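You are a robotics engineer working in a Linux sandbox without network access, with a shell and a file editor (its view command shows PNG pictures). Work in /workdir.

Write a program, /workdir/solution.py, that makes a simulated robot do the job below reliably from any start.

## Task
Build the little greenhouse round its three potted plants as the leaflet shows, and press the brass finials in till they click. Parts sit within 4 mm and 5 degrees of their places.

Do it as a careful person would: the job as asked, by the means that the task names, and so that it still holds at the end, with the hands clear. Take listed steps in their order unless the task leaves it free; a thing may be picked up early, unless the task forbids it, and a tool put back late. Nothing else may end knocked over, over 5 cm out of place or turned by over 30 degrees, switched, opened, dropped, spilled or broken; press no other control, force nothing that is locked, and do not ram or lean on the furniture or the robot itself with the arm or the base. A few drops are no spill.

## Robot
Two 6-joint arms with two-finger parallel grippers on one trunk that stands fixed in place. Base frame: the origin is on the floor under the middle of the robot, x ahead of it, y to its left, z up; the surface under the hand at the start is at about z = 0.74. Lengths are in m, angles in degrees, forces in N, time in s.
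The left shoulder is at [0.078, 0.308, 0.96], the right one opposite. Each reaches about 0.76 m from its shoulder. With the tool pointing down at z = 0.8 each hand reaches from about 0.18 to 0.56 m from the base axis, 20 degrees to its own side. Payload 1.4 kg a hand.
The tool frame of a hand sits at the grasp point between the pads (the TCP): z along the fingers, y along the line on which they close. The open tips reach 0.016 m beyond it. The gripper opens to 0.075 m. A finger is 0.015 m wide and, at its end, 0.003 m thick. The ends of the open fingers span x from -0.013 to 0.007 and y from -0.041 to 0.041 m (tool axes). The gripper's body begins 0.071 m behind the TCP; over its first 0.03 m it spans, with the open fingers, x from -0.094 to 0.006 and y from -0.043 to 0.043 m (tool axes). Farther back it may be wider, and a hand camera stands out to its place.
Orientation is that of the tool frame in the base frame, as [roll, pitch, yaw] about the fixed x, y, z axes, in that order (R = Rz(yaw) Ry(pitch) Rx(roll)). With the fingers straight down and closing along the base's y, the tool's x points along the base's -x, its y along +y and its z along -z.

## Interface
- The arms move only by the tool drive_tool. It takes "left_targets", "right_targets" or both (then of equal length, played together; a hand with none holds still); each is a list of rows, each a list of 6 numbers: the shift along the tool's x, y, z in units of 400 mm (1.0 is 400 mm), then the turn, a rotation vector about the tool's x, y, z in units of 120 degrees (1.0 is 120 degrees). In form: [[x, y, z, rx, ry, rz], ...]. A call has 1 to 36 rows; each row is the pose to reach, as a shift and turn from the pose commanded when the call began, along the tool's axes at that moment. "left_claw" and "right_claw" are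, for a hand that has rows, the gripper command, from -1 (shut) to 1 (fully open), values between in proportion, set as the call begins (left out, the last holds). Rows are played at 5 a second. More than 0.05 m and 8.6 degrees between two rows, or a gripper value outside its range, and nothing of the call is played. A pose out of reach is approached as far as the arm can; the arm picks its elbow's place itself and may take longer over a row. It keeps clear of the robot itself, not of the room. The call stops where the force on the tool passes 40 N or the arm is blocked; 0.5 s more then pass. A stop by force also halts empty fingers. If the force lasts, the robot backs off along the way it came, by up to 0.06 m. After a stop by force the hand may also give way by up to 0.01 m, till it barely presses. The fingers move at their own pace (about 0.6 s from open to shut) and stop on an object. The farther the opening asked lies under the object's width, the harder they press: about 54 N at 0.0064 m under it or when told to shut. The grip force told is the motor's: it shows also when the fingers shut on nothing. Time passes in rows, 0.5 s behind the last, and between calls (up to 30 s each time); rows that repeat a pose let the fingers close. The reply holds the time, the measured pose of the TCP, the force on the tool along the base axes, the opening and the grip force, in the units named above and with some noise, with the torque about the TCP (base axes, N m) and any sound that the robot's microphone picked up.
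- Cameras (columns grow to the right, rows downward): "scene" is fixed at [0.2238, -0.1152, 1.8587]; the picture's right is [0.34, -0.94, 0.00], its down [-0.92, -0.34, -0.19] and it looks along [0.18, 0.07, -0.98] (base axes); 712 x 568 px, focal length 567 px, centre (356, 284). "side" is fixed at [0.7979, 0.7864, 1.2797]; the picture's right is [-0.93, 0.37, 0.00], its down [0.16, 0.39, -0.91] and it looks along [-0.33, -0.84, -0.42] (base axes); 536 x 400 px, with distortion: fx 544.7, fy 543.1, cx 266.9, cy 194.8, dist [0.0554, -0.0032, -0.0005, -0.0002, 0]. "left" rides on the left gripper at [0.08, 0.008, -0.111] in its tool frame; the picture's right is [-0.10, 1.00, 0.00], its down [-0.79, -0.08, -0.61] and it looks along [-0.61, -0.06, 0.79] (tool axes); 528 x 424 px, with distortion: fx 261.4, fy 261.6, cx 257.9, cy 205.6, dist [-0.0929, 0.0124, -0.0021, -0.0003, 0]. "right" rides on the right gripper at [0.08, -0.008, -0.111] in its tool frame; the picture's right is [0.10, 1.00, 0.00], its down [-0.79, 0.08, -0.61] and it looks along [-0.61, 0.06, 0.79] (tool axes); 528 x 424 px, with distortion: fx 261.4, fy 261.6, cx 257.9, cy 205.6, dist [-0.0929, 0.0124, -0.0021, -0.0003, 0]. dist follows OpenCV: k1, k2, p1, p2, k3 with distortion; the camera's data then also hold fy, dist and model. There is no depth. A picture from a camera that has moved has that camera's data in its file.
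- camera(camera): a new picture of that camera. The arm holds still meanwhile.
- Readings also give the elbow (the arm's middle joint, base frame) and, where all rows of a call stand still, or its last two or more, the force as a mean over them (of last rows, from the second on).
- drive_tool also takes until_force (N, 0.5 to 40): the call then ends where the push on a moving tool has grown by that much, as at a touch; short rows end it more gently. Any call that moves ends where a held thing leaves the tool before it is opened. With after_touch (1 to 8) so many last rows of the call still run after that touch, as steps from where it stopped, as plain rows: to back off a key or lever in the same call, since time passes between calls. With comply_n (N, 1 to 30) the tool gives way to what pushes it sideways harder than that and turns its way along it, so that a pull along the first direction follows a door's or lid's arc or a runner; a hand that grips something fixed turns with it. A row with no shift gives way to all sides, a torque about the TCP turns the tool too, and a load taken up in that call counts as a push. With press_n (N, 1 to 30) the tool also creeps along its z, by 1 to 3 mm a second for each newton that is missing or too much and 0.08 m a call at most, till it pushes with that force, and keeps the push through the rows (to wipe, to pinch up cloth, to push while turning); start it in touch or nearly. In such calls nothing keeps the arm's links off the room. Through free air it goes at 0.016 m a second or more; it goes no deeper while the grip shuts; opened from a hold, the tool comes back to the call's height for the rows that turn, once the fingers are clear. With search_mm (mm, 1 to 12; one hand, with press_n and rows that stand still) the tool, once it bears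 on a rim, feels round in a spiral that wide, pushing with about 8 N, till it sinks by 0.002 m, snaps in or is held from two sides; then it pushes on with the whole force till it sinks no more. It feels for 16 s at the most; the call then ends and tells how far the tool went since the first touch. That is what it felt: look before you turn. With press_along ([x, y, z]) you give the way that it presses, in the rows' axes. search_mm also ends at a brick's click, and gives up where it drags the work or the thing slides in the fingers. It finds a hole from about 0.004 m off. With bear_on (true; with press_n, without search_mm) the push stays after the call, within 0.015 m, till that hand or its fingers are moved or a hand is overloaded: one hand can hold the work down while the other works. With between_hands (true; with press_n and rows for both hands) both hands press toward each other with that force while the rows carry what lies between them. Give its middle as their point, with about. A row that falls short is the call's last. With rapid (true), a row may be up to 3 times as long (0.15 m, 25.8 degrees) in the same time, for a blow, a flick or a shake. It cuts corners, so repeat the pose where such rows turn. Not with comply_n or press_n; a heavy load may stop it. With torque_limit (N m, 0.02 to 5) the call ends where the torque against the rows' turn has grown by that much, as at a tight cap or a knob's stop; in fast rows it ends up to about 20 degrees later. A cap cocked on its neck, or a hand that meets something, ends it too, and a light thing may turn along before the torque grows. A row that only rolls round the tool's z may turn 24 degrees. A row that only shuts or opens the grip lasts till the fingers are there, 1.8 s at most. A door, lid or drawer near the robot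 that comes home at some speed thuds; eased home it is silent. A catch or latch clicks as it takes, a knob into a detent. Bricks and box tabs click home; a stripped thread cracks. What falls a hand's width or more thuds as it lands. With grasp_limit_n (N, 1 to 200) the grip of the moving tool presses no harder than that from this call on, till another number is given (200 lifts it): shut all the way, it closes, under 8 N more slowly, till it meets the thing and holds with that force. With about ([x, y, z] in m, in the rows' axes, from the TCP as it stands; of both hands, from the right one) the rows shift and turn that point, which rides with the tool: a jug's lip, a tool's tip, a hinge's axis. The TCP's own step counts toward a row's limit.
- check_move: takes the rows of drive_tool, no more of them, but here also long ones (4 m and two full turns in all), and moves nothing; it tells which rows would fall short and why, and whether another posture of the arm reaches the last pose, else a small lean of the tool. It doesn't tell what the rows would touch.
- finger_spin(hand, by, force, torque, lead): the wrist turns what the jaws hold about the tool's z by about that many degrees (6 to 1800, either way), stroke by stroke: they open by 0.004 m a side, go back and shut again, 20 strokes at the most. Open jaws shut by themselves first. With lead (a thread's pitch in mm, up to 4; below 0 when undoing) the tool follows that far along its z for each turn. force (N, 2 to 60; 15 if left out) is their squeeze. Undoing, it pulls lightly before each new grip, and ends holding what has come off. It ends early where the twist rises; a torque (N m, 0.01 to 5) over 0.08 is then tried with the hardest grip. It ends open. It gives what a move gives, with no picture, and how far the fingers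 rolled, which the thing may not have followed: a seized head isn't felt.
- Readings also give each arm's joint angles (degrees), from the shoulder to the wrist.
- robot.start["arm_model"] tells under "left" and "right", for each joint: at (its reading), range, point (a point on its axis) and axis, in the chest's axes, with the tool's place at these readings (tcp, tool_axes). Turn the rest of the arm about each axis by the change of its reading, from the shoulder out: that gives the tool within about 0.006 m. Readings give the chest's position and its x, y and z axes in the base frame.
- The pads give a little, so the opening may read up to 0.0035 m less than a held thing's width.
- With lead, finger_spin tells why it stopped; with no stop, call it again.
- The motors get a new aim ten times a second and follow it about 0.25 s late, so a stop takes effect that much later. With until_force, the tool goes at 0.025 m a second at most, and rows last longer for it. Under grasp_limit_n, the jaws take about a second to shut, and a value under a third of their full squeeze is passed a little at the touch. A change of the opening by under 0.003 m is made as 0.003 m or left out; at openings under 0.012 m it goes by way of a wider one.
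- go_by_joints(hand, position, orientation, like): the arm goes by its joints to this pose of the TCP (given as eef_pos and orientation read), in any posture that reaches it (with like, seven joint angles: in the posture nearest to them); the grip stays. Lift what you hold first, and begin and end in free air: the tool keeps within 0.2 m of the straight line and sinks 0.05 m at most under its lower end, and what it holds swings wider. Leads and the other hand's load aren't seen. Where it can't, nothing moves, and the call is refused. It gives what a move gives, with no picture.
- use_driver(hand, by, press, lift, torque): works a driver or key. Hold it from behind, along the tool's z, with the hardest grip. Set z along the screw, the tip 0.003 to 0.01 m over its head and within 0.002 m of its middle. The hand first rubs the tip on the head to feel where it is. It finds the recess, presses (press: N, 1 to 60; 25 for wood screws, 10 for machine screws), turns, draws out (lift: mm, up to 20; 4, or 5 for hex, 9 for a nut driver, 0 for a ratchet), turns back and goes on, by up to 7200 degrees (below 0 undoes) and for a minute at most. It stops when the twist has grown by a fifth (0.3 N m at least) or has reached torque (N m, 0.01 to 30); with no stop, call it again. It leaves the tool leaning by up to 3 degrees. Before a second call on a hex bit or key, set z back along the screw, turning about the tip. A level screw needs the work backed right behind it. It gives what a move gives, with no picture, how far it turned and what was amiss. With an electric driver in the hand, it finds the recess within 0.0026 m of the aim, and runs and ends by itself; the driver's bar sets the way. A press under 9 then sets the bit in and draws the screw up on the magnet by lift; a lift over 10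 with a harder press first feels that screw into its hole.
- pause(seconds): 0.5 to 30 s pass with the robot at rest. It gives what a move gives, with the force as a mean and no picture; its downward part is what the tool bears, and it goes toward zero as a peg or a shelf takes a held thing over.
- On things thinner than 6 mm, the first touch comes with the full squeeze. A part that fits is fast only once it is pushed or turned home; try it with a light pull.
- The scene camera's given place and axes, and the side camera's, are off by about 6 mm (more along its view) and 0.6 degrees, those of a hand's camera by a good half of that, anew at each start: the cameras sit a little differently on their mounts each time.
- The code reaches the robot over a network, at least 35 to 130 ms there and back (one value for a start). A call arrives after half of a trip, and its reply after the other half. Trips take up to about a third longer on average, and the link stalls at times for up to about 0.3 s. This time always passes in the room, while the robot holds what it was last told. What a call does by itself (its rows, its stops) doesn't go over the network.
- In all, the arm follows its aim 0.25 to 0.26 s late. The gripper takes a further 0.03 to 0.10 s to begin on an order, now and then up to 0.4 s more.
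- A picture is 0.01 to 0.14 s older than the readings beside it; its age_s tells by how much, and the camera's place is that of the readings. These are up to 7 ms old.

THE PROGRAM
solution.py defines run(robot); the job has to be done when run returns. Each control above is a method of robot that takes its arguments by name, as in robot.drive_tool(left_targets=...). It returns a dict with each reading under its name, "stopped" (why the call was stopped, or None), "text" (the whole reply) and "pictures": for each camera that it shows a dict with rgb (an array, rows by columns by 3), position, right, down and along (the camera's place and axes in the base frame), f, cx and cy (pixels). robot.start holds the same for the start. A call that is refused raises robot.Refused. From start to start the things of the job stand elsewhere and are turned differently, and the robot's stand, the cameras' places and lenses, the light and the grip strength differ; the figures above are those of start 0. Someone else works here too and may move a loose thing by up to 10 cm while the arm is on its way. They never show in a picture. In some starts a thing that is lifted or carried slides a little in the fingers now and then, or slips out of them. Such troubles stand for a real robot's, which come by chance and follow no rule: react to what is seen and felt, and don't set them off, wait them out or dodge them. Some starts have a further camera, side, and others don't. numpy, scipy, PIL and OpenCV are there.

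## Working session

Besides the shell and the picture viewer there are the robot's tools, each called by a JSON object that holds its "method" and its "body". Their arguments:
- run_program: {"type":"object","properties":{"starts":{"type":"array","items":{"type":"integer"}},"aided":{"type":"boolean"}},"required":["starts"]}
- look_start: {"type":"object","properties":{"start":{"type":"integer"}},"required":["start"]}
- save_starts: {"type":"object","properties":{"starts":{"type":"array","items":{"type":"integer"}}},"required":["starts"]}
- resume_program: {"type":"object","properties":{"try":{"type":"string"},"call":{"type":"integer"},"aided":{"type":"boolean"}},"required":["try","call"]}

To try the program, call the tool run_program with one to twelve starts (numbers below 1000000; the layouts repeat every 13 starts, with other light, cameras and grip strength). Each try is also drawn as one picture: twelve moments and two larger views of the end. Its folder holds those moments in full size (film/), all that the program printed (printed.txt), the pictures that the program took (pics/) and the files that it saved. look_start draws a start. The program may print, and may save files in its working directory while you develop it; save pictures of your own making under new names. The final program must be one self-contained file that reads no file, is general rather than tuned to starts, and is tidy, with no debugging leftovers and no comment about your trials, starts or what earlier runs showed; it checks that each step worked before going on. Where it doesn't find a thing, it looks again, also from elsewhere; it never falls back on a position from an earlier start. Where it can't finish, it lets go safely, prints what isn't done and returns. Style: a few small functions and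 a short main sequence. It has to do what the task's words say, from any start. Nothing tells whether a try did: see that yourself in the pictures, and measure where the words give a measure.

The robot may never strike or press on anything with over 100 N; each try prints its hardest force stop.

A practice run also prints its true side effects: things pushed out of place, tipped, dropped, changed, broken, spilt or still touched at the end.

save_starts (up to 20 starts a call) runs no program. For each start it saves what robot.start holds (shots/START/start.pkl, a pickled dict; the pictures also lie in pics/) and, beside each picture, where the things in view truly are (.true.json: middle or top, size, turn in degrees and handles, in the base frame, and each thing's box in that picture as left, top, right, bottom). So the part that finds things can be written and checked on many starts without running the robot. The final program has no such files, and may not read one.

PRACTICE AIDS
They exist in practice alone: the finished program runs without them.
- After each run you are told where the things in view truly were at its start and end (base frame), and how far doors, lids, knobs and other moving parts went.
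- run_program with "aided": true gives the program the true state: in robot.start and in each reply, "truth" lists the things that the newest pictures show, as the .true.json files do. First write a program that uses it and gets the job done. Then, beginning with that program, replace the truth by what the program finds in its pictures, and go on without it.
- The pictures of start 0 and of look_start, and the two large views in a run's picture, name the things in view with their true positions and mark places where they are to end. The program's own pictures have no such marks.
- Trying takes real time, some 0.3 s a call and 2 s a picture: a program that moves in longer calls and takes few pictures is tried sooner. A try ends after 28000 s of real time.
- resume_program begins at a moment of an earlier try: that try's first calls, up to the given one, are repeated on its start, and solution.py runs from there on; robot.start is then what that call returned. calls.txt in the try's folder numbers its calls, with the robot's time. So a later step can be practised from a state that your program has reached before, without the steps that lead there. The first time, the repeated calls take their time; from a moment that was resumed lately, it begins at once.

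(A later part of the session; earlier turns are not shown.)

```bash
cd /workdir; cat src/d_arm.py src/e_shop.py
```

```text
# ---------------------------------------------------------------- an arm: where it truly is, and moving it against its friction

class Errors:
    """A Kalman filter for how an arm differs from its readings: where it stands, and several terms for each joint."""

    # Degrees for: offset, play, a remainder that holds only nearby, sag, and waves along the joint's range.
    SPREAD = np.radians([2.0, 0.07, 0.25, 0.5, 0.4, 0.4, 0.15, 0.15])
    PLAY, NEARBY = 1, 2

    def __init__(self, hand):
        self.hand = hand
        self.mean = np.zeros(6 + 6 * len(self.SPREAD))
        self.joints = self.mean[6:].reshape(6, -1)
        self.joints[:, self.PLAY] = np.radians(-0.14)
        self.cov = np.diag(np.r_[mm(8, 8, 3), np.radians([0.1, 0.1, 0.6]), np.tile(self.SPREAD, 6)] ** 2)

    @property
    def stand(self):
        return nudge(self.mean[:6])

    def terms(self, q, strain=0.0):
        one = np.ones_like(q)
        lever = jacobian(self.hand, q)[..., 2, :] / 0.5
        return np.stack([one, one * strain, one, lever, np.sin(q), np.cos(q), np.sin(3 * q), np.cos(3 * q)], -1)

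    def offset(self, q, strain=0.0):
        return (self.terms(q, strain) * self.joints).sum(-1)

    def travel(self, change):
        """The nearby remainder fades as the joints move on."""
        keep = np.exp(-norm(change) / np.radians(40)) * 0.99
        nearby = np.arange(6 + self.NEARBY, len(self.mean), len(self.SPREAD))
        self.mean[nearby] *= keep
        self.cov[nearby] *= keep
        self.cov[:, nearby] *= keep
        self.cov[nearby, nearby] += (1 - keep ** 2) * self.SPREAD[self.NEARBY] ** 2

    def slopes(self, q, strain):
        """The tool's shift and turn, in its own axes, for each unknown."""
        T = fk(self.hand, q)
        stand = np.block([[np.eye(3), np.cross(np.eye(3), T[:3, 3]).T], [np.zeros((3, 3)), np.eye(3)]])
        joints = (jacobian(self.hand, q)[..., None] * self.terms(q, strain)).reshape(6, -1)
        return np.kron(np.eye(2), T[:3, :3].T) @ np.c_[stand, joints]

    def learn(self, slopes, before, after, twist):
        gain = self.cov @ slopes.T @ np.linalg.inv(before)
        self.mean += gain @ twist
        self.cov -= gain @ (before - after) @ gain.T


def worst(miss):
    """The largest of the misses sideways, in height and in turn."""
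    return max(norm(miss[:-1, :2].ravel()), norm(miss[:-1, 2]), norm(miss[-1]))


class Arm:
    """Joint angles here are those of the links, as well as they are known; aims are what the motors are told."""

    STIFFNESS = np.array([80, 80, 80, 10, 10, 10.0])

    def __init__(self, shop, hand):
        self.shop, self.hand, self.errors = shop, hand, Errors(hand)
        self.body, *self.fingers = hand_bodies()
        self.links = {k: Body("link", shape) for k, shape in LINKS.items()}
        self.bodies = [self.body] + self.fingers + list(self.links.values())
        self.eye = Body("eye", None, self.body, MOUNTS[hand])
        self.lag = np.radians([[0.5, 1.4, 1.1, 1.0, 0.75, 0.7]] * 2)
        self.strain = np.zeros(6)
        self.held = self.reading = self.aim = None
        self.shunned = []

    def read(self, reply):
        q = np.radians(np.delete(reply[self.hand + "_joint angles"], 2) - JOINT_ZERO) * JOINT_SIGNS[self.hand]
        J = jacobian(self.hand, q)[:3]
        q = q + J.T @ np.linalg.solve(J @ J.T + 0.012 * np.eye(3), reply[self.hand + "_eef_pos"] - fk(self.hand, q)[:3, 3])
        if self.reading is None:
            self.reading = self.aim = q
        self.errors.travel(q - self.reading)
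        self.strain = np.clip(self.strain + (q - self.reading) / np.radians(0.13), -1, 1)
        self.reading, self.opening = q, reply[self.hand + "_opening"]
        self.force = np.array(reply[self.hand + "_force"])
        self.update()

    def update(self):
        self.q = self.reading + self.errors.offset(self.reading, self.strain)
        self.show(self.q)

    def show(self, q):
        """Put the arm's bodies at these joint angles."""
        frames = self.frames(q)
        self.body.put(None, frames[-1])
        for k, link in self.links.items():
            link.put(None, frames[k])
        for s, finger in zip(BOTH, self.fingers):
            finger.put(self.body, pose(s * self.opening / 2 * Y))

    def frames(self, q):
        stand = self.errors.stand
        return [stand @ T for T in chain(self.hand, q)]

    def ik(self, T):
        return ik(self.hand, inv(self.errors.stand) @ T)

    def room(self, q):
        return np.minimum(room(q - self.errors.joints[:, 0]), np.degrees(q[..., 2] - LOW[2]) + 2)

    def balls(self, q, opening):
        """Balls that fill the hand and the links, and how far the hand keeps from its own arm and from where the robot
        would stop it for the sake of its trunk."""
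        frames = self.frames(q)
        hand = hand_balls(frames[-1], opening)
        links = np.concatenate([carried(frames[k], balls) for k, balls in LINK_BALLS.items()], -2)
        own = (norm(links[..., :3] - hand[..., -1:, :3]) - links[..., 3] - hand[..., -1:, 3]).min(-1)
        close = frames[-1][..., 0, 3] < 0.38
        if close.any():
            as_read = hand_balls(fk(self.hand, self.motors(q[close])), np.broadcast_to(opening, close.shape)[close])
            own[close] = np.minimum(own[close], clearance(as_read, [self.shop.trunk], 0.05) - 0.014)
        return np.concatenate([hand, links[..., 1:, :]], -2), own

    def qualms(self, T):
        """A cost for tool poses near those at which something has gone wrong."""
        return sum(1.5 * np.exp(-(norm(T[:, :3, 3] - bad[:3, 3]) / 0.06) ** 2 - norm(rotvec(inv(bad) @ T) / 0.5) ** 2) for bad in self.shunned)

    def hop(self, aim):
        """Give the motors an aim close by. Going by joints stirs the other joints less than a row does. False if refused."""
        T = fk(self.hand, aim)
        angles = Rotation.from_matrix(T[:3, :3]).as_euler("xyz", degrees=True)
        like = np.insert(np.degrees(aim) * JOINT_SIGNS[self.hand] + JOINT_ZERO, 2, 0)
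        try:
            self.shop.call("go_by_joints", hand=self.hand, position=T[:3, 3].tolist(), orientation=angles.tolist(), like=like.tolist())
        except Trouble:
            return False
        self.aim = aim
        self.shop.check_holds()
        return True

    def sync(self):
        """Make the aim known by sending the arm to where it is."""
        self.hop(self.reading)

    def play(self, aims, opening=None, **options):
        """Send the motors through these aims, a row each. False if the robot stopped on the way."""
        rows, last = [], self.aim
        for aim in np.clip(aims, LOW, HIGH):
            T = fk(self.hand, np.linspace(last, aim, 5))
            steps = 4 * twist_of(inv(T[:-1]) @ T[1:])
            count = int(max(norm(steps[:, :3]).max() / 0.046, norm(steps[:, 3:]).max() / np.radians(7.9))) + 1
            rows += list(np.linspace(last, aim, count + 1)[1:])
            last = aim
        if opening is not None:
            options[self.hand + "_claw"] = float(np.clip(2 * opening / OPEN - 1, -1, 1))
        for some in np.array_split(np.array(rows), (len(rows) + 35) // 36):
            twists = twist_of(inv(fk(self.hand, self.aim)) @ fk(self.hand, some)) / np.repeat([0.4, np.radians(120)], 3)
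            stopped = self.shop.call("drive_tool", **{self.hand + "_targets": twists.tolist()}, **options)["stopped"]
            self.aim = self.reading if stopped else some[-1]
            if stopped:
                self.sync()
            self.shop.check_holds()
            if stopped:
                return False
        return True

    def motors(self, q):
        return q - self.errors.offset(q - self.errors.joints[:, 0])

    def slack(self):
        return self.aim - self.motors(self.q)

    def lead(self, lean):
        """How far the aims must be ahead for the joints to move up (lean 1), move down (-1), or rest with the least strain (0)."""
        return (self.lag[0] * (lean + 1) + self.lag[1] * (lean - 1)) / 2

    def aims_for(self, path):
        """Aims that lead each joint by its lag in the way it is going."""
        lean, leans = np.zeros(6), []
        for step in np.diff(np.vstack([self.q, path]), axis=0):
            lean = np.clip(lean + step / np.radians(0.03), -1, 1)
            leans.append(lean)
        return self.motors(path) + self.lead(np.array(leans)), lean

    def follow(self, path, opening=None, free=True, torques=0.0):
        """Go along joint angles. In free air, learn from the end of the move how far each joint lags."""
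        aims, lean = self.aims_for(np.vstack([path, path[-1]]))
        done = self.play(aims + torques / self.STIFFNESS, opening)
        if done and free:
            for lag, s in zip(self.lag, (1, -1)):
                lag += 0.6 * (lean == s) * np.clip(s * self.slack() - lag, -0.01, 0.01)
            self.lag = np.clip(self.lag, np.radians(0.1), np.radians(3.5))
        return done

    def travel(self, corners, opening=None):
        """Make a long move. The robot may fall a little short of its rows on the way, so the aim is made known anew."""
        path = self.paced(corners)
        for some in np.array_split(path, (len(path) + 31) // 32):
            done = self.follow(some, opening) and np.abs(self.q - some[-1]).max() < np.radians(12)
            self.sync()
            if not done:
                break
        return done

    def paced(self, corners, pace=0.04):
        """Rows along straight joint moves through the corners, slower at each of them."""
        rows = []
        for start, end in zip(corners, corners[1:]):
            T = fk(self.hand, np.linspace(start, end, 12))
            steps = twist_of(inv(T[:-1]) @ T[1:])
            way = max(norm(steps[:, :3]).sum(), 0.32 * norm(steps[:, 3:]).sum(), 0.25 * np.abs(end - start).max(), 1e-6)
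            done = 0.0
            while done < way:
                done += min(pace, 0.012 + 0.8 * done, 0.008 + 0.5 * (way - done))
                rows.append(start + min(done / way, 1) * (end - start))
        return np.array(rows)

    def straight(self, T, pace):
        """Joint angles along a straight move of the tool."""
        start = self.body.pose
        twist = twist_of(inv(start) @ T)
        count = int(max(norm(twist[:3]), 0.3 * norm(twist[3:])) / pace) + 1
        return self.ik(start @ nudge(np.linspace(0, 1, count + 1)[1:, None] * twist))

    def line(self, T, pace=0.01, free=True, torques=0.0):
        path = self.straight(T, pace)
        if np.abs(np.diff(np.vstack([self.q, path]), axis=0)).max() > np.radians(30):
            raise Trouble(f"the {self.hand} arm can't go straight there")
        return self.follow(path, None, free, torques)

    def grip(self, opening, force=200):
        return self.play([self.aim] * (2 if force > 60 else 6), opening, grasp_limit_n=force)

    def relax(self):
        """Ease the joints till their friction alone holds them, so that nothing springs when the fingers let go."""
        eased = self.motors(self.q) + np.clip(self.slack(), 0.7 * self.lead(-1), 0.7 * self.lead(1))
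        if np.abs(eased - self.aim).max() > np.radians(0.2) and not self.hop(eased):
            self.play([eased])

    def ghost(self, T):
        """Bodies that stand for the arm with its tool at another pose."""
        self.show(self.ik(T))
        bodies = [Body(b.name, b.shape, None, b.pose) for b in self.bodies]
        self.show(self.q)
        return bodies

    def misses(self, T, points):
        """How far points of the tool frame have to go yet for the tool to be at a pose."""
        return apply(T, points) - apply(self.body.pose, points)

    def over(self, T, height):
        """The tool pose from which the shoulder alone lowers the tool to a pose."""
        q = self.ik(T)
        return self.frames(q + height / jacobian(self.hand, q)[2, 1] * np.eye(6)[1])[-1]

    def dip(self, depth):
        """Lower the tool by the shoulder alone: the other joints stay stuck, so the tool keeps its line."""
        steps = np.linspace(0, depth, int(abs(depth) / 0.003) + 2)[1:, None]
        return self.follow(self.q - steps / jacobian(self.hand, self.q)[2, 1] * np.eye(6)[1], free=False)

    def amiss(self, T, points, within):
        """How far the tool is off a pose, and how each joint changes that, in units of what is allowed sideways, in height
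        and in turn. Sideways counts what a dip would leave."""
        here, J = self.body.pose, jacobian(self.hand, self.q)
        moves = J[:3].T + np.cross(J[3:].T, (apply(here, points) - here[:3, 3])[:, None])
        down = moves[:, 1].mean(0)
        W = (np.eye(3) - np.outer(Z, down * (1, 1, 0) / down[2])) / np.array([within[0], within[0], within[1]]) / np.sqrt(len(points))
        return (np.vstack([self.misses(T, points) @ W, rotvec(T @ inv(here)) / within[2]]),
                np.concatenate([(moves @ W).transpose(0, 2, 1), J[None, 3:] / within[2]]))

    def settle(self, T, points, within, tries=14):
        """Bring the tool to a pose. Every joint that is moved sticks and slips a little, so each try moves only those
        that are needed."""
        for _ in range(tries):
            miss, A = self.amiss(T, points, within)
            if worst(miss) < 1:
                return True
            scatter = np.radians([0.06, 0.15, 0.1, 0.12, 0.16, 0.22] + np.array([0, 0.12, 0.3, 0.12, 0, 0]) / np.cos(min(self.q[2] - 0.24, 0)))
            options = []
            for used in itertools.product((0, 1), repeat=6):
                B = (A * used).reshape(-1, 6)
                step = np.linalg.solve(B.T @ B + 100 * np.eye(6), B.T @ miss.ravel())
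                left = miss - A @ step
                options.append((np.sum(left ** 2) + np.sum((B * scatter) ** 2) + 1e3 * max(worst(left) - 0.8, 0), list(step)))
            if not self.follow(self.q + np.array(min(options)[1])[None]):
                break
        return False

    def torques(self, forces, points):
        """What the joints bear when points of the tool frame exert these forces."""
        lever = apply(self.body.pose, points).mean(0) - self.body.pose[:3, 3]
        return np.concatenate([forces, np.cross(lever, forces)], -1) @ jacobian(self.hand, self.q)

    def push(self, force, points, sway=0.0):
        """Bear down on points of the tool frame by the give of the joints, swaying once round by a share of the force."""
        ring = turn(Z, np.arange(0, 450, 45)) @ X * sway * force
        torques = self.torques(np.vstack([np.outer([0.3, 0.6, 1], -force * Z), ring[:len(ring) * bool(sway)] - force * Z, -force * Z]), points)
        return self.play(self.motors(self.q) + torques / self.STIFFNESS + self.lead(np.clip(torques / 0.15, -1, 1)))


# ---------------------------------------------------------------- the workplace: what is where, looking at it, and getting about in it

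STANDOFF = 0.035


class Trouble(Exception):
    """A step did not work as planned; the caller looks again and tries anew."""


def sliding(millimetres):
< truncated lines 309-361 >
...t):
        """Give a part up as lost, and note where to look for it first. What is given up twice at one spot is a mirage."""
        self.parts.remove(part)
        self.mirages += [part.middle()] * (part.parent is self.mat)
        self.leads.append(apply(inv(self.mat.pose), part.middle())[0] * (1, 1, 0))
        for arm in self.arms:
            arm.held = None if arm.held is part else arm.held

    def check_holds(self):
        for arm in self.arms:
            if (part := arm.held) and arm.opening < max(part.width - 0.005, 0.0009):
                self.forget(part)
                raise Trouble(f"the {part.name} has slipped out")

    def jolt(self, millimetres):
        """Allow for the base having slid on the mat, and the parts on it having shifted in their play."""
        self.base.doubt = self.base.doubt + sliding(millimetres)
        for part in self.parts:
            if part.parent is self.base:
                part.doubt = part.doubt + doubt((0.4, 0.4, 0.1), 0.2)

    def other(self, arm):
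        return self.arms[arm is self.arms[0]]

    def standing(self, but=None):
        """All that is not carried."""
        return [self.mat, self.base, self.room, self.trunk] + [p for p in self.parts if p.hangs_on(self.mat) and p is not but]

    def obstacles(self, arm):
        other = self.other(arm)
        return self.standing() + other.bodies + [other.held] * bool(other.held)

    def everything(self):
        return [self.mat, self.base, self.room, self.trunk] + self.parts + self.arms[0].bodies + self.arms[1].bodies

    def picture(self, camera):
        return self.call("camera", camera=camera)["pictures"][camera]

    def view(self, arm):
        return View(self.picture(arm.hand), arm.eye)

    def look(self, arms, wanted=None):
        """Take pictures from these hands, and fit the hands and the parts in sight to them. True if the wanted part shows."""
        views, scene = [self.view(arm) for arm in arms], self.everything()
        movers = [arm for arm in self.arms if arm in arms or (wanted and arm.held is wanted)]
        slopes = [arm.errors.slopes(arm.q, arm.strain) for arm in movers]
        for arm, H in zip(movers, slopes):
            arm.body.doubt = H @ arm.errors.cov @ H.T + doubt(0.1, 0.02)
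        loose, built = ([root] + [p for p in self.parts if p.parent is root and p is not wanted] for root in (self.mat, self.base))
        shaken = self.base.doubt[0, 0] > 0.001 ** 2
        for arm, view in zip(arms, views):
            rough_fit(arm.body, outlines([view], loose + built * (not shaken), scene, 8))
        if shaken:
            rough_fit(self.base, outlines(views, built, scene, 6))
        for arm, view in zip(arms, views):
            fine_fit([arm.body] + [self.base] * bool(shaken), outlines([view], loose + built, scene, 8), (5.0, 3.0))
        if shaken:
            refind(self.base, built, views, scene, sliding(6))
        for arm, view in zip(arms, views):
            if support(outlines([view], loose + built, scene, 8)) < 0.25:
                arm.body.local, view.lost = arm.body.expected, True
        if wanted:
            self.make_out(wanted, views, scene)
        for reaches, spacing in (((3.0,), 6), ((2.0, 1.5), 4)):
            lines = outlines([v for v in views if not v.lost], loose + built, scene, 1.5 * spacing)
            lines += outlines(views, [wanted] * bool(wanted), scene, 0.6 * spacing)
            parts = [p for p in self.parts if any(o.body is p for o in lines)]
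            left = fine_fit([arm.body for arm in movers] + parts + [self.base], lines, reaches)
        self.base.put(self.mat, self.base.local, left[-6:, -6:] + sliding(0.1))
        blocks = [left[i:i + 6, i:i + 6] for i in range(0, len(left), 6)]
        for part in self.parts:
            own = [o for o in lines if o.body is part]
            part.shown, part.due = support(own), sum(o.worth.sum() for o in own)
        for part, rest in zip(parts, blocks[len(movers):]):
            part.put(part.parent, *((part.local, rest + doubt(0.2, 0.2)) if part.shown > 0.35 else (part.expected, part.doubt)))
        for arm, H, rest in zip(movers, slopes, blocks):
            arm.errors.learn(H, arm.body.doubt, rest, twist_of(inv(arm.body.expected) @ arm.body.local))
            arm.update()
        return bool(wanted) and wanted.shown > 0.4

    def make_out(self, part, views, scene):
        """Get a part near its pose in the pictures. It may have slid or swung, and one that lies may be the other way round."""
        middle, unsure, tries = apply(part.local, part.shape.middle)[0], part.doubt, []
        reversible = part.parent is self.mat and part.name in ("finial", "post") and abs(part.local[2, 2]) < 0.5
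        starts = [part.local] + [pose(middle, turn(Z, 180)) @ pose(-middle) @ part.local] * int(reversible)
        swung = []
        if part.parent is self.base:
            starts += [pose(drop * Z) @ part.local for drop in part.kind.drops[1:]]
            part.doubt, lines = doubt(0.6, 0.5), outlines(views, [part], scene, 3)
            fine_fit([part], lines, (3.0, 2.0))
            tries.append((support(lines) + 0.15 * (support(lines) > 0.45), starts[0], part.local, part.doubt))
        if part.parent.name == "hand":
            down = -part.parent.pose[2, :3] * (1, 0, 1)
            swung = [pose(way * down, turn(Y, angle)) @ part.local for way in (0, 0.012) for angle in (0, -18, 18, -40, 40)][1:]
        for wide, enough, some in ((0, 1, starts), (1, 0.72, starts), (1, 0.45, swung)):
            for start in some if max([t[0] for t in tries], default=0) <= enough else ():
                part.put(part.parent, start)
                part.doubt = unsure + wide * part.slip(6, 7)
                for unknown in [part.slip(6, 7) + doubt(0.1, 0.1)] * wide + [unsure + doubt(1.0, 0.7)]:
                    rough_fit(part, outlines(views, [part], scene, 3), unknown)
                for reach in (4.0, 2.5):
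                    lines = outlines(views, [part], scene, 3)
                    fine_fit([part], lines, (reach,))
                tries.append((support(lines) - 0.06 * wide - 0.06 * (some is swung), start, part.local, part.doubt))
        _, part.expected, part.local, part.doubt = max(tries, key=lambda t: t[0])

    def insight(self, arm, part, free):
        """What a look from an arm would tell of some bodies, going by the edges near the feet of a held part."""
        feet, H = apply(part.pose, part.kind.feet), 0
        near = [b for b in [self.base] + self.parts if b.shape.distance(apply(inv(b.pose), feet)).min() < 0.04]
        for o in outlines([arm.lens], near, self.everything(), 6):
            J = np.einsum("ni,nij->nj", o.normal, o.motion(free))
            away = norm(apply(o.body.pose, o.points)[:, None] - feet).min(1)
            H = H + J.T @ (J * (o.worth * o.sure / (1 + (away / 0.03) ** 2))[:, None])
        return H

    def blur(self, arm, T, ways):
        """For each set of joint angles of the other arm, the doubt that a look would leave about the feet of a part held at a pose."""
        part, watcher, blurs = arm.held, self.other(arm), []
        arm.show(arm.ik(T))
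        free, feet = [arm.body, part, watcher.body], apply(part.pose, part.kind.feet)
        known = np.linalg.inv(block_diag(doubt(3, 1), part.slip(3, 4) + doubt(1, 1), doubt(3, 1))) + self.insight(arm, part, free)
        J = np.concatenate([shifts(body.pose, feet) for body in free[:2]], 2) * np.array([1, 1, 0.4])[:, None]
        for q in ways:
            watcher.show(q)
            left = np.linalg.inv(known + self.insight(watcher, part, free))[:12, :12]
            blurs.append(np.sqrt(np.einsum("nij,jk,nik->n", J, left, J).mean()))
        for each in self.arms:
            each.show(each.q)
        return np.array(blurs)

    def gaps(self, arm, q, opening, bodies):
        """How far the arm and its load keep from the bodies, at each set of joint angles."""
        balls, own = arm.balls(q, opening)
        if arm.held:
            balls = np.concatenate([balls, carried(arm.frames(q)[-1] @ arm.held.local, arm.held.kind.balls)], -2)
        return np.minimum(clearance(balls, bodies), own + 0.02)

    def kept_upright(self, arm, ways):
        """These ways with more corners, each turned so that the held pot stands upright there."""
        inner = np.concatenate([np.linspace(ways[:, k], ways[:, k + 1], n + 1, axis=1)[:, 1:] for k, n in enumerate((1, 5, 1))], 1)[:, :-1]
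        T = arm.frames(inner)[-1] @ arm.held.local
        inner = arm.ik(pose(T[..., :3, 3], rot(np.cross(T[..., :3, 2], Z)) @ T[..., :3, :3]) @ inv(arm.held.local))
        ways = np.concatenate([ways[:, :1], inner, ways[:, -1:]], 1)
        halfway = arm.frames((ways[:, 1:] + ways[:, :-1]) / 2)[-1] @ arm.held.local
        return ways[np.all(arm.room(inner) > 2, 1) & np.all(halfway[..., 2, 2] > 0.93, 1)]

    def route(self, arm, goal, opening):
        """Corners of a clear way to the goal: straight if possible, else the shortest among some random raised ones."""
        bodies, start = self.obstacles(arm), arm.q
        ends = self.gaps(arm, np.array([start, goal]), opening, bodies)
        upright = arm.held and arm.held.name in POTS and (arm.frames(np.array([start, goal]))[-1] @ arm.held.local)[:, 2, 2].min() > 0.95
        lift = np.array([0, -1, 0.1, 0.9, 0, 0])
        for spread in (0, 0.05, 0.12, 0.2, 0.3, 0.45, 0.15, 0.3):
            count = 80 if spread else 1
            shares = self.random.uniform((0, 0.7), (0.3, 1), (count, 2))[..., None]
            vias = start + shares * (goal - start) + spread * self.random.normal(size=(count, 2, 6))
            vias += (0.35 + spread) * bool(spread) * self.random.uniform(size=(count, 2, 1)) * lift
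            vias = np.clip(vias, np.minimum(LOW + 0.12, np.minimum(start, goal)), np.maximum(HIGH - 0.12, np.maximum(start, goal)))
            ways = np.concatenate([np.broadcast_to(start, (count, 1, 6)), vias, np.broadcast_to(goal, (count, 1, 6))], 1)
            ways = self.kept_upright(arm, ways) if upright else ways
            ways = ways[np.argsort(norm(np.diff(ways, axis=1) * (1, 1, 1, 0.6, 0.5, 0.3)).sum(1))]
            for some in (ways[i:i + 8] for i in range(0, len(ways), 8)):
                counts = [14] + [26 // (ways.shape[1] - 3)] * (ways.shape[1] - 3) + [14]
                q = np.concatenate([np.linspace(some[:, k], some[:, k + 1], n, axis=1) for k, n in enumerate(counts)], 1)
                tips = fk(arm.hand, q)[..., :3, 3]
                gone, ahead = tips - tips[:, :1], tips - tips[:, -1:]
                needed = np.minimum(ends[0] + 0.2 * norm(gone), ends[1] + 0.2 * norm(ahead)) - 0.003
                lowest = np.minimum(tips[:, :1, 2] + 0.5 * norm(gone[..., :2]), tips[:, -1:, 2] + 0.5 * norm(ahead[..., :2])) - 0.01
                clear = np.all((tips[..., 2] > np.minimum(lowest, MAT_TOP + 0.09)) & (q[..., 1] > min(start[1], goal[1], 0) - 0.2), 1)
                clear[clear] = np.all(self.gaps(arm, q[clear], opening, bodies) >= np.minimum(needed[clear], 0.022), 1) if clear.any() else False
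                if clear.any():
                    return some[clear.argmax()]
        return None

    def draw_off(self, arm):
        """Move a hand a little backward or upward, by the way with the most room."""
        T = arm.body.pose
        ways = np.array([unit(k * Z - (1 - k) * T[:3, 2] + 1e-6) for k in (0.5, 0.75, 0.25, 1, 0)])
        q = arm.ik(pose(ways[:, None] * STANDOFF * np.array([0.2, 0.45, 0.7, 1])[:, None]) @ T)
        gaps = self.gaps(arm, q, arm.opening, self.obstacles(arm))
        way = ways[(gaps.min(1) + 0.1 * gaps.mean(1) + 0.002 * np.minimum(arm.room(q).min(1) - 2, 0)).argmax()]
        arm.line(pose(STANDOFF * way) @ T, 0.007)

    def go(self, arm, goal, opening=None, alone=False):
        """Bring an arm to these joint angles, with the other one out of the way if need be."""
        other, width = self.other(arm), max(arm.opening, opening or 0)
        movable = not (alone or other.held)
        if movable and self.gaps(arm, goal[None], width, other.bodies)[0] < 0.025:
            self.park(other)
        if self.gaps(arm, arm.q[None], width, self.obstacles(arm))[0] < 0.008:
            self.draw_off(arm)
        corners = self.route(arm, goal, width)
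        if corners is None and movable:
            self.park(other)
            corners = self.route(arm, goal, width)
        if corners is None:
            self.draw_off(arm)
            corners = self.route(arm, goal, width)
        if corners is None or not arm.travel(corners, opening):
            arm.shunned.append(arm.frames(goal)[-1])
            raise Trouble(f"no clear way for the {arm.hand} arm")

    def resting(self, arm):
        return np.radians([55 * SIDE[arm.hand], 0, -5, 75, 0, 0])

    def park(self, arm):
        if norm(arm.q - self.resting(arm)) > 0.15:
            self.go(arm, self.resting(arm), alone=True)

    def clear_away(self):
        """Park both arms, the one with more room first."""
        for arm in sorted(self.arms, key=lambda a: -SIDE[a.hand] * a.body.pose[1, 3]):
            self.park(arm)

    def watch(self, arm, points, keep_off=(), near=0.2, steep=0.6, judge=None):
        """Bring an arm's camera to where it sees the points best, clear of the given bodies. A judge may add costs of its own."""
        count, middle = 15000, points.mean(0)
        back = turn(Z, self.random.uniform(0, 360, count)) @ turn(Y, self.random.uniform(5, 80, count)) @ Z
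        side = unit(np.cross(Z, back))
        aimed = np.stack([side, np.cross(-back, side), -back], -1) @ turn(Z, self.random.uniform(-180, 180, count)) @ turn(X, -19)
        q = np.vstack([arm.q, arm.ik(pose(middle + back * self.random.uniform(near, near + 0.18, (count, 1)), aimed) @ inv(arm.eye.local))])
        q = q[((arm.room(q) > 6) & (np.abs(q[:, 4]) < 1.1)) | (np.arange(len(q)) == 0)][:1000]
        balls, own = arm.balls(q, 0.0)
        clear = (own > 0.01) & (clearance(balls, self.standing() + list(keep_off), 0.04) > 0.03)
        if not clear.any():
            return False
        q = q[clear]
        tools = arm.frames(q)[-1]
        eyes = tools @ arm.eye.local
        seen = apply(inv(eyes), points)
        framed = (np.abs(seen[..., 0]) < 0.75 * seen[..., 2]) & (np.abs(seen[..., 1] + 0.38 * seen[..., 2]) < 0.32 * seen[..., 2])
        costs = 6 * norm(seen).mean(1) + 4 * (1 - framed.mean(1)) + 0.25 * norm(q - arm.q) + 0.4 * (norm(q - arm.q) > 0) + 2 * arm.qualms(tools)
        costs += 1.5 * (unit(eyes[:, :3, 3] - middle)[:, 2] - steep) ** 2
        best = np.argsort(costs)[:60]
        for i in best:
            rays = points - eyes[i, :3, 3]
            costs[i] += 4 * np.mean(cast(self.standing() + list(keep_off), eyes[i, :3, 3], unit(rays))[0] < norm(rays) - 0.02)
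        best = best[np.argsort(costs[best])[:24]]
        goal = q[best[(costs[best] + (judge(q[best]) if judge else 0)).argmin()]]
        if norm(goal - arm.q) > 0:
            self.go(arm, goal, 0.0)
        return True
```

```bash
cd /workdir; sed -n 1,68p src/e_shop.py; cat src/f_plan.py
```

```text
# ---------------------------------------------------------------- the workplace: what is where, looking at it, and getting about in it

STANDOFF = 0.035


class Trouble(Exception):
    """A step did not work as planned; the caller looks again and tries anew."""


def sliding(millimetres):
    """The doubt about the base when it may have slid so far on the mat."""
    return doubt((millimetres, millimetres, 0.02), (0.01, 0.01, 0.5 * millimetres))


class Part(Body):
    def __init__(self, name, parent, local, unsure):
        super().__init__(name, KINDS[name].shape)
        self.kind, self.home, self.width = KINDS[name], None, 0.0
        self.shown = self.due = self.plain = 0.0  # share of its edges in the last look, their number, and the share from overhead
        self.put(parent, local, unsure)

    def middle(self):
        return apply(self.pose, self.shape.middle)[0]

    def feet(self):
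        return apply(self.local, self.kind.feet)

    def slip(self, millimetres, degrees):
        """The doubt that comes of sliding between the pads, along a rack, or about on what the part stands on."""
        if self.parent.name == "mat" and self.name not in LOOSE and self.local[2, 2] > 0.98:
            return doubt(millimetres * np.array([0.15, 1, 0.15]), degrees * np.array([0.15, 0.4, 0.15]))
        square, pivot = (Y, 0 * Z) if self.parent.name == "hand" else (Z, apply(self.local, self.shape.middle)[0])
        carry = adjoint(inv(self.local) @ pose(pivot))
        return carry @ doubt(millimetres * (1 - square), degrees * square) @ carry.T

    def unsettle(self, millimetres, degrees):
        self.doubt = self.doubt + self.slip(millimetres, degrees) + doubt(millimetres / 4, degrees / 4)


class Shop:
    def __init__(self, robot):
        self.robot, self.random = robot, np.random.default_rng(0)
        self.arms = [Arm(self, hand) for hand in HANDS]
        for arm in self.arms:
            arm.read(robot.start)
            arm.lens = View(robot.start["pictures"][arm.hand], arm.eye)
        self.mat, self.trunk = Body("mat", mat_shape()), Body("trunk", TRUNK)
        self.base, self.room = Body("base", base_shape(), self.mat), Body("room", surroundings())
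        self.base.doubt, self.stance = sliding(0.5), np.eye(4)
        self.parts, self.mirages, self.leads, self.given_up, self.heard, self.overhead = [], [], [], [], "", None
        self.berths = [(name, self.mat, pose(place)) for name, place in RACKED]

    def call(self, control, **arguments):
        try:
            reply = getattr(self.robot, control)(**arguments)
        except self.robot.Refused as reason:
            raise Trouble(f"the robot refuses: {reason}") from None
        for arm in self.arms if control != "camera" else ():
            arm.read(reply)
        self.heard += str(reply.get("heard") or "")
        return reply

    def forget(self, part):
        """Give a part up as lost, and note where to look for it first. What is given up twice at one spot is a mirage."""
        self.parts.remove(part)
        self.mirages += [part.middle()] * (part.parent is self.mat)


# ---------------------------------------------------------------- choosing grips

PASSING, PARKING = 5.0, 3.0


class Grips:
    """Tool poses in a part's frame, each with the width between the pads, a cost, and the skew at which it is taken."""

    def __init__(self, poses, widths, costs, skews=None):
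        self.poses, self.widths, self.costs = poses, widths, costs
        self.skews = np.zeros(len(poses)) if skews is None else skews

    def __getitem__(self, which):
        which = np.atleast_1d(which)
        return Grips(self.poses[which], self.widths[which], self.costs[which], self.skews[which])

    def __len__(self):
        return len(self.poses)

    def times(self, count):
        return self[np.tile(np.arange(len(self)), count)]

    def turned(self, turns):
        more = self.times(len(turns))
        more.poses = (turns[:, None] @ self.poses).reshape(-1, 4, 4)
        return more

    def skewed(self, skews):
        more = self.times(len(skews))
        more.skews = np.repeat(skews, len(self))
        return more

    def taken(self):
        return self.poses @ pose(PADS, turn(X, self.skews)) @ pose(-PADS)

    def opening(self):
        return np.minimum(self.widths + 0.018 + 0.0005 * np.abs(self.skews), OPEN)


def grips_of(kind):
    """Every pinch of a kind from all round its closing axis, where the fingers keep off the part."""
    poses, widths, costs = [], [], []
    for (point, axis, width, bite, cost), s in itertools.product(kind.pinches, BOTH):
        ahead = -X if axis[2] else -Z
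        R = np.c_[np.cross(s * axis, ahead), s * axis, ahead] @ turn(Y, np.arange(-180, 180, 7.5))
        poses += list(pose(mm(*point), R) @ pose(mm(0, 0, bite - 16)))
        widths, costs = widths + [width / 1000] * len(R), costs + [cost] * len(R)
    grips = Grips(np.array(poses), np.array(widths), np.array(costs))
    balls = hand_balls(grips.poses, grips.widths + 0.008)
    deep = (np.arange(balls.shape[1]) >= 2 * len(FINGER_BALLS))
    part = [Body("part", kind.shape)]
    return grips[(clearance(balls[:, ~deep], part) > 0.002) & (clearance(balls[:, deep], part) > 0.008)]


def overlap(shape, poses):
    """How far back from their tips the fingers lie on a part, for tool poses in its frame."""
    z = np.linspace(16, -34, 26)
    edges = np.array([np.c_[np.interp(-z, -FINGER[:, 0], x), 0 * z, z] for x in FINGER.T[1:3]]).reshape(-1, 3) / 1000
    on = shape.distance(apply(poses, edges).reshape(-1, 3)).reshape(len(poses), len(edges)) < 0.0005
    return (on * (0.016 - edges[:, 2])).max(1)


def best_few(costs, count):
    order = np.argsort(costs)[:count]
    return order[np.isfinite(costs[order])]


def ease(arm, T, opening, bodies):
    """A cost for each tool pose that grows near the ends of the joints' ranges and near the bodies; infinite beyond."""
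    q, costs = arm.ik(T), np.full(len(T), np.inf)
    left = arm.room(q)
    ok = np.flatnonzero(left > 3)
    if len(ok):
        balls, own = arm.balls(q[ok], np.broadcast_to(opening, len(T))[ok])
        gap = 1000 * np.minimum(clearance(balls, bodies, 0.01), own)
        tight = (np.maximum(8 - gap, 0) / 4) ** 2 + 1.5 * np.maximum(2 - gap, 0)
        cramped = (np.maximum(10 - left[ok], 0) / 5) ** 2 + (np.maximum(np.degrees(np.abs(q[ok, 4])) - 45, 0) / 16) ** 2
        skyward = 4 * np.maximum(T[ok, 2, :3] @ arm.eye.local[:3, 2] + 0.3, 0)
        costs[ok] = np.where(gap > -2, tight + cramped + skyward + arm.qualms(T[ok]), np.inf)
    return costs


def ease_along(arm, T, shifts, opening, bodies, costs):
    """The worst ease on a passage, for the poses whose cost so far is finite."""
    costs, opening = costs.copy(), np.broadcast_to(opening, len(T))
    for shift in shifts:
        ok = np.isfinite(costs)
        costs[ok] = np.maximum(costs[ok], ease(arm, pose(np.broadcast_to(shift, (len(T), 3))[ok]) @ T[ok], opening[ok], bodies))
    return costs


def ease_to_leave(arm, T, opening, bodies, costs, up=Z):
    """The best way for open fingers to come and go: backward, upward or between. Gives costs and ways."""
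    ways = [unit(k * up - (1 - k) * T[:, :3, 2] + 1e-6) for k in (0.5, 1, 0)]
    tries = np.array([ease_along(arm, T, [way * STANDOFF * k for k in (1, 0.3, 0.65)], opening, bodies, costs) + 0.05 * i
                      for i, way in enumerate(ways)])
    return tries.min(0), np.array(ways)[tries.argmin(0), np.arange(len(T))]


class Plan:
    """How a part gets to its place: straight from a grip, by way of the other hand, or by way of a new spot on the mat."""

    def __init__(self, shop, part, place, depth):
        self.shop, self.part, self.kind, self.place, self.depth = shop, part, part.kind, place, depth
        self.goals = place @ self.kind.turns
        self.bodies, self.grips, self.memo = shop.standing(but=part), grips_of(part.kind), {}

    def remembered(self, key, work):
        if key not in self.memo:
            self.memo[key] = work()
        return self.memo[key]

    def placing(self, arm, grips):
        """Cost of setting the part from each grip, with the best (turn of the goal, height of release) for it."""
        choices = list(itertools.product(self.goals, self.kind.drops))
        T = np.concatenate([pose(drop * Z) @ self.shop.base.pose @ goal @ grips.poses for goal, drop in choices])
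        drops, opening = np.repeat([drop for _, drop in choices], len(grips)), np.tile(grips.widths, len(choices))
        rises = [(share * (self.depth + 0.015 - drops))[:, None] * Z for share in (1, 0.5, 0.15)]
        crossed = self.name == "finial" and SIDE[arm.hand] * self.place[1, 3] < 0  # the other hand could not hold the ridge
        costs = ease(arm, T, opening + 0.011, self.bodies) + (np.inf if crossed else 0)
        costs = ease_along(arm, T, rises, opening, self.bodies, costs)
        costs = ease_to_leave(arm, T, opening + 0.011, self.bodies + [Body("goal", self.kind.shape, self.shop.base, self.place)], costs)[0]
        ok = np.isfinite(costs)
        q = arm.ik(pose((self.depth - drops[ok])[:, None] * Z) @ T[ok])
        stretch = np.maximum(-28 - np.degrees(q[:, 2]), 0) / 13
        costs[ok] += 4 * np.abs(jacobian(arm.hand, q)[:, 2, 3:]).sum(1) + stretch ** 2 + 80 * drops[ok] + (1 + T[ok, 2, 2]) / 2
        costs = costs.reshape(len(choices), -1)
        seen = apply(inv(grips.poses @ arm.eye.local), self.kind.feet)
        unseen = np.any(np.abs(seen[..., :2]) > seen[..., 2:] * (0.9, 0.62), -1).mean(1)
        return costs.min(0) + grips.costs + unseen, [choices[i] for i in costs.argmin(0)]

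    def picking(self, arm, grips, where):
        """Cost of taking each grip on the part where it lies, and the way to come in."""
        T = pose(0.003 * Z) @ where @ grips.taken()
        bodies = self.bodies + [Body("part", self.kind.shape, None, where)] * (where.ndim == 2)
        askew = np.abs(T[:, 2, 1]) > 0.1 + 0.016 * np.abs(grips.skews)
        costs = np.where(askew, 3 if where.ndim == 2 and np.abs(where[2, :3]).max() < 0.995 else np.inf, 0.0)
        costs = ease_along(arm, T, [0 * Z, 0.03 * Z], grips.opening(), bodies, costs)
        costs, ways = ease_to_leave(arm, T, grips.opening(), bodies, costs)
        twisted = np.isfinite(costs) & (grips.skews != 0)
        if twisted.any():  # skewed fingers twist a pane in its rack, the more so the longer they lie on it
            skews = np.abs(grips.skews[twisted])
            costs[twisted] += 0.5 + (skews / 20) ** 2 + np.minimum(skews / 10, 1) * (overlap(self.kind.shape, grips.poses[twisted]) / 0.012) ** 2
        return costs, ways

    def worth(self, arm, passes):
        """The grips from which an arm does best, with that many passes allowed, and their costs."""
        def work():
            if passes:
                grips = self.grips[self.shop.random.permutation(len(self.grips))[:90]]
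                costs = self.passing(arm, grips, passes)[0] + grips.costs
            else:
                grips, costs = self.grips, self.placing(arm, self.grips)[0]
            best = best_few(costs + self.shop.random.uniform(0, 1.5, len(costs)) * (costs > costs.min()), 36)
            return grips[best], costs[best]
        return self.remembered((arm.hand, passes), work)

    def meetings(self, arm, count):
        """Random poses of a hand in the room in front of the robot, with its joints far from their ends."""
        random = self.shop.random
        R = rot(unit(random.normal(size=(6 * count, 3))) * random.uniform(0, np.pi, (6 * count, 1))) @ turn(Y, 130)
        T = pose(random.uniform((0.25, -0.15, 0.93), (0.5, 0.2, 1.12), (6 * count, 3)), R)
        return T[arm.room(arm.ik(T)) > 15]

    def passing(self, arm, grips, passes):
        """Cost of going on from each grip by passing the part to the other hand, and that hand's grip."""
        other = self.shop.other(arm)
        takes, values = self.worth(other, passes - 1)
        takes, values = takes.turned(self.kind.turns), np.tile(values, len(self.kind.turns))
        meetings = self.remembered(arm.hand, lambda: self.meetings(arm, 200))
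        costs, chosen = np.full(len(grips), np.inf), [None] * len(grips)
        for i in range(len(grips) if len(takes) else 0):
            relative = inv(grips.poses[i]) @ takes.poses
            gaps = clearance(hand_balls(relative, takes.opening()), hand_bodies(grips.widths[i] + 0.014), 0.035)
            totals = np.where(gaps > 0.016, values + PASSING + 100 * (0.035 - gaps), np.inf)
            for k in best_few(totals, 6):
                if np.sum(other.room(other.ik(meetings @ relative[k])) > 10) > 2:
                    costs[i], chosen[i] = totals[k], takes[k]
                    break
        return costs, chosen

    def free_spots(self, attitude):
        """Random poses of the part on the mat, in this attitude, that keep well away from all else."""
        random, count, shape = self.shop.random, 400, self.kind.shape
        middle = np.c_[random.uniform((-0.19, -0.33), (0.06, 0.33), (count, 2)), np.full(count, ((shape.middle - shape.corners) @ attitude[2]).max())]
        spots = pose(middle, turn(Z, random.uniform(0, 360, count)) @ attitude) @ pose(-shape.middle)
        on_mat = np.all(np.abs(apply(spots, self.kind.balls[:, :3])[..., :2] - mm(-35, 0)) < mm(172, 392), (1, 2))
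        spots = self.shop.mat.pose @ spots[on_mat]
        return spots[clearance(carried(pose(0.02 * Z) @ spots, self.kind.balls * (1, 1, 1, 0) + (0, 0, 0, 0.018)), self.bodies) > 0][:60]

    def refuge(self, arm):
        """Where to lay the held part when it can't be built in: at rest if the grip allows, else as low as it goes."""
        leans = [turn(Y, lean) @ self.kind.rests[0] @ T[:3, :3] for lean in range(0, 91, 15) for T in self.kind.turns[::max(1, len(self.kind.turns) // 4)]]
        for spots in (self.free_spots(attitude) for attitude in leans):
            costs = ease(arm, pose(0.003 * Z) @ spots @ inv(self.part.local), self.part.width + 0.011, self.bodies)
            if np.isfinite(costs).any():
                return spots[costs.argmin()]
        raise Trouble(f"there is no room to lay the {self.name} down")

    def spots(self):
        """Free spots on the mat from which the part can go straight to its place, and their costs."""
        spots = self.free_spots(self.kind.rests[0])
        costs = np.full(len(spots), np.inf)
        for arm in self.shop.arms:
            grips, values = self.worth(arm, 0)
            grips, values = grips.turned(self.kind.turns), np.tile(values, len(self.kind.turns))
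            if len(grips) and len(spots):
                picks = self.picking(arm, grips.times(len(spots)), np.repeat(spots, len(grips), 0))[0]
                costs = np.minimum(costs, (picks.reshape(len(spots), -1) + values).min(1))
        best = best_few(costs, 16)
        return spots[best], costs[best]

    def parking(self, arm, grips):
        """Cost of going on from each grip by setting the part down elsewhere, and where."""
        spots, values = self.remembered("spots", self.spots) if self.name in LOOSE else ([], [])
        if not len(spots):
            return np.full(len(grips), np.inf), [None] * len(grips)
        spots, values = (spots[:, None] @ self.kind.turns).reshape(-1, 4, 4), np.repeat(values, len(self.kind.turns))
        tries = grips.times(len(spots))
        tries.skews[:] = 0
        costs = self.picking(arm, tries, np.repeat(spots, len(grips), 0))[0].reshape(len(spots), -1) + values[:, None]
        return costs.min(0) + PARKING, spots[costs.argmin(0)]

    @property
    def name(self):
        return self.part.name

    def least(self):
        return min(self.worth(arm, 0)[1].min(initial=np.inf) for arm in self.shop.arms)

    def onward(self, arm, grips):
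        """For each grip the cheapest way on, as (cost, what to do, how). Dearer ways are worked out only if needed."""
        ways = (("place", 0, lambda: self.placing(arm, grips)), ("park", PARKING, lambda: self.parking(arm, grips)),
                ("pass", PASSING, lambda: self.passing(arm, grips, 1)), ("pass", 2 * PASSING, lambda: self.passing(arm, grips, 2)))
        best = [(np.inf, None, None)] * len(grips)
        for what, least, work in ways:
            if min(b[0] for b in best) > least + self.least() + 1 or not least:
                costs, hows = work()
                best = [(c, what, how) if c < b[0] else b for c, how, b in zip(costs + (what != "place") * grips.costs / 2, hows, best)]
        return best

    def first_grip(self):
        """The cost of this plan, the part, and the arm, the grip and the way in with which to take the part up."""
        count = len(self.kind.turns) * len(self.kind.skews)
        grips, found = self.grips.turned(self.kind.turns).skewed(self.kind.skews), []
        options = [(arm, *self.picking(arm, grips, self.part.pose)) for arm in self.shop.arms]
        for arm, costs, ways in options:
            totals = costs + np.tile(self.placing(arm, self.grips)[0], count)
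            found += [(totals[i], arm, grips[i], ways[i]) for i in best_few(totals, 1)]
        for arm, costs, ways in options:
            some = best_few(costs + grips.costs + self.shop.random.uniform(0, 1.5, len(costs)), 40)
            if len(some) and min([f[0] for f in found], default=np.inf) > self.least() + PARKING + costs.min():
                found += [(costs[i] + on[0], arm, grips[i], ways[i]) for i, on in zip(some, self.onward(arm, grips[some]))]
        cost, *first = min(found, key=lambda f: f[0], default=(np.inf,))
        return cost, self.part, *first
```

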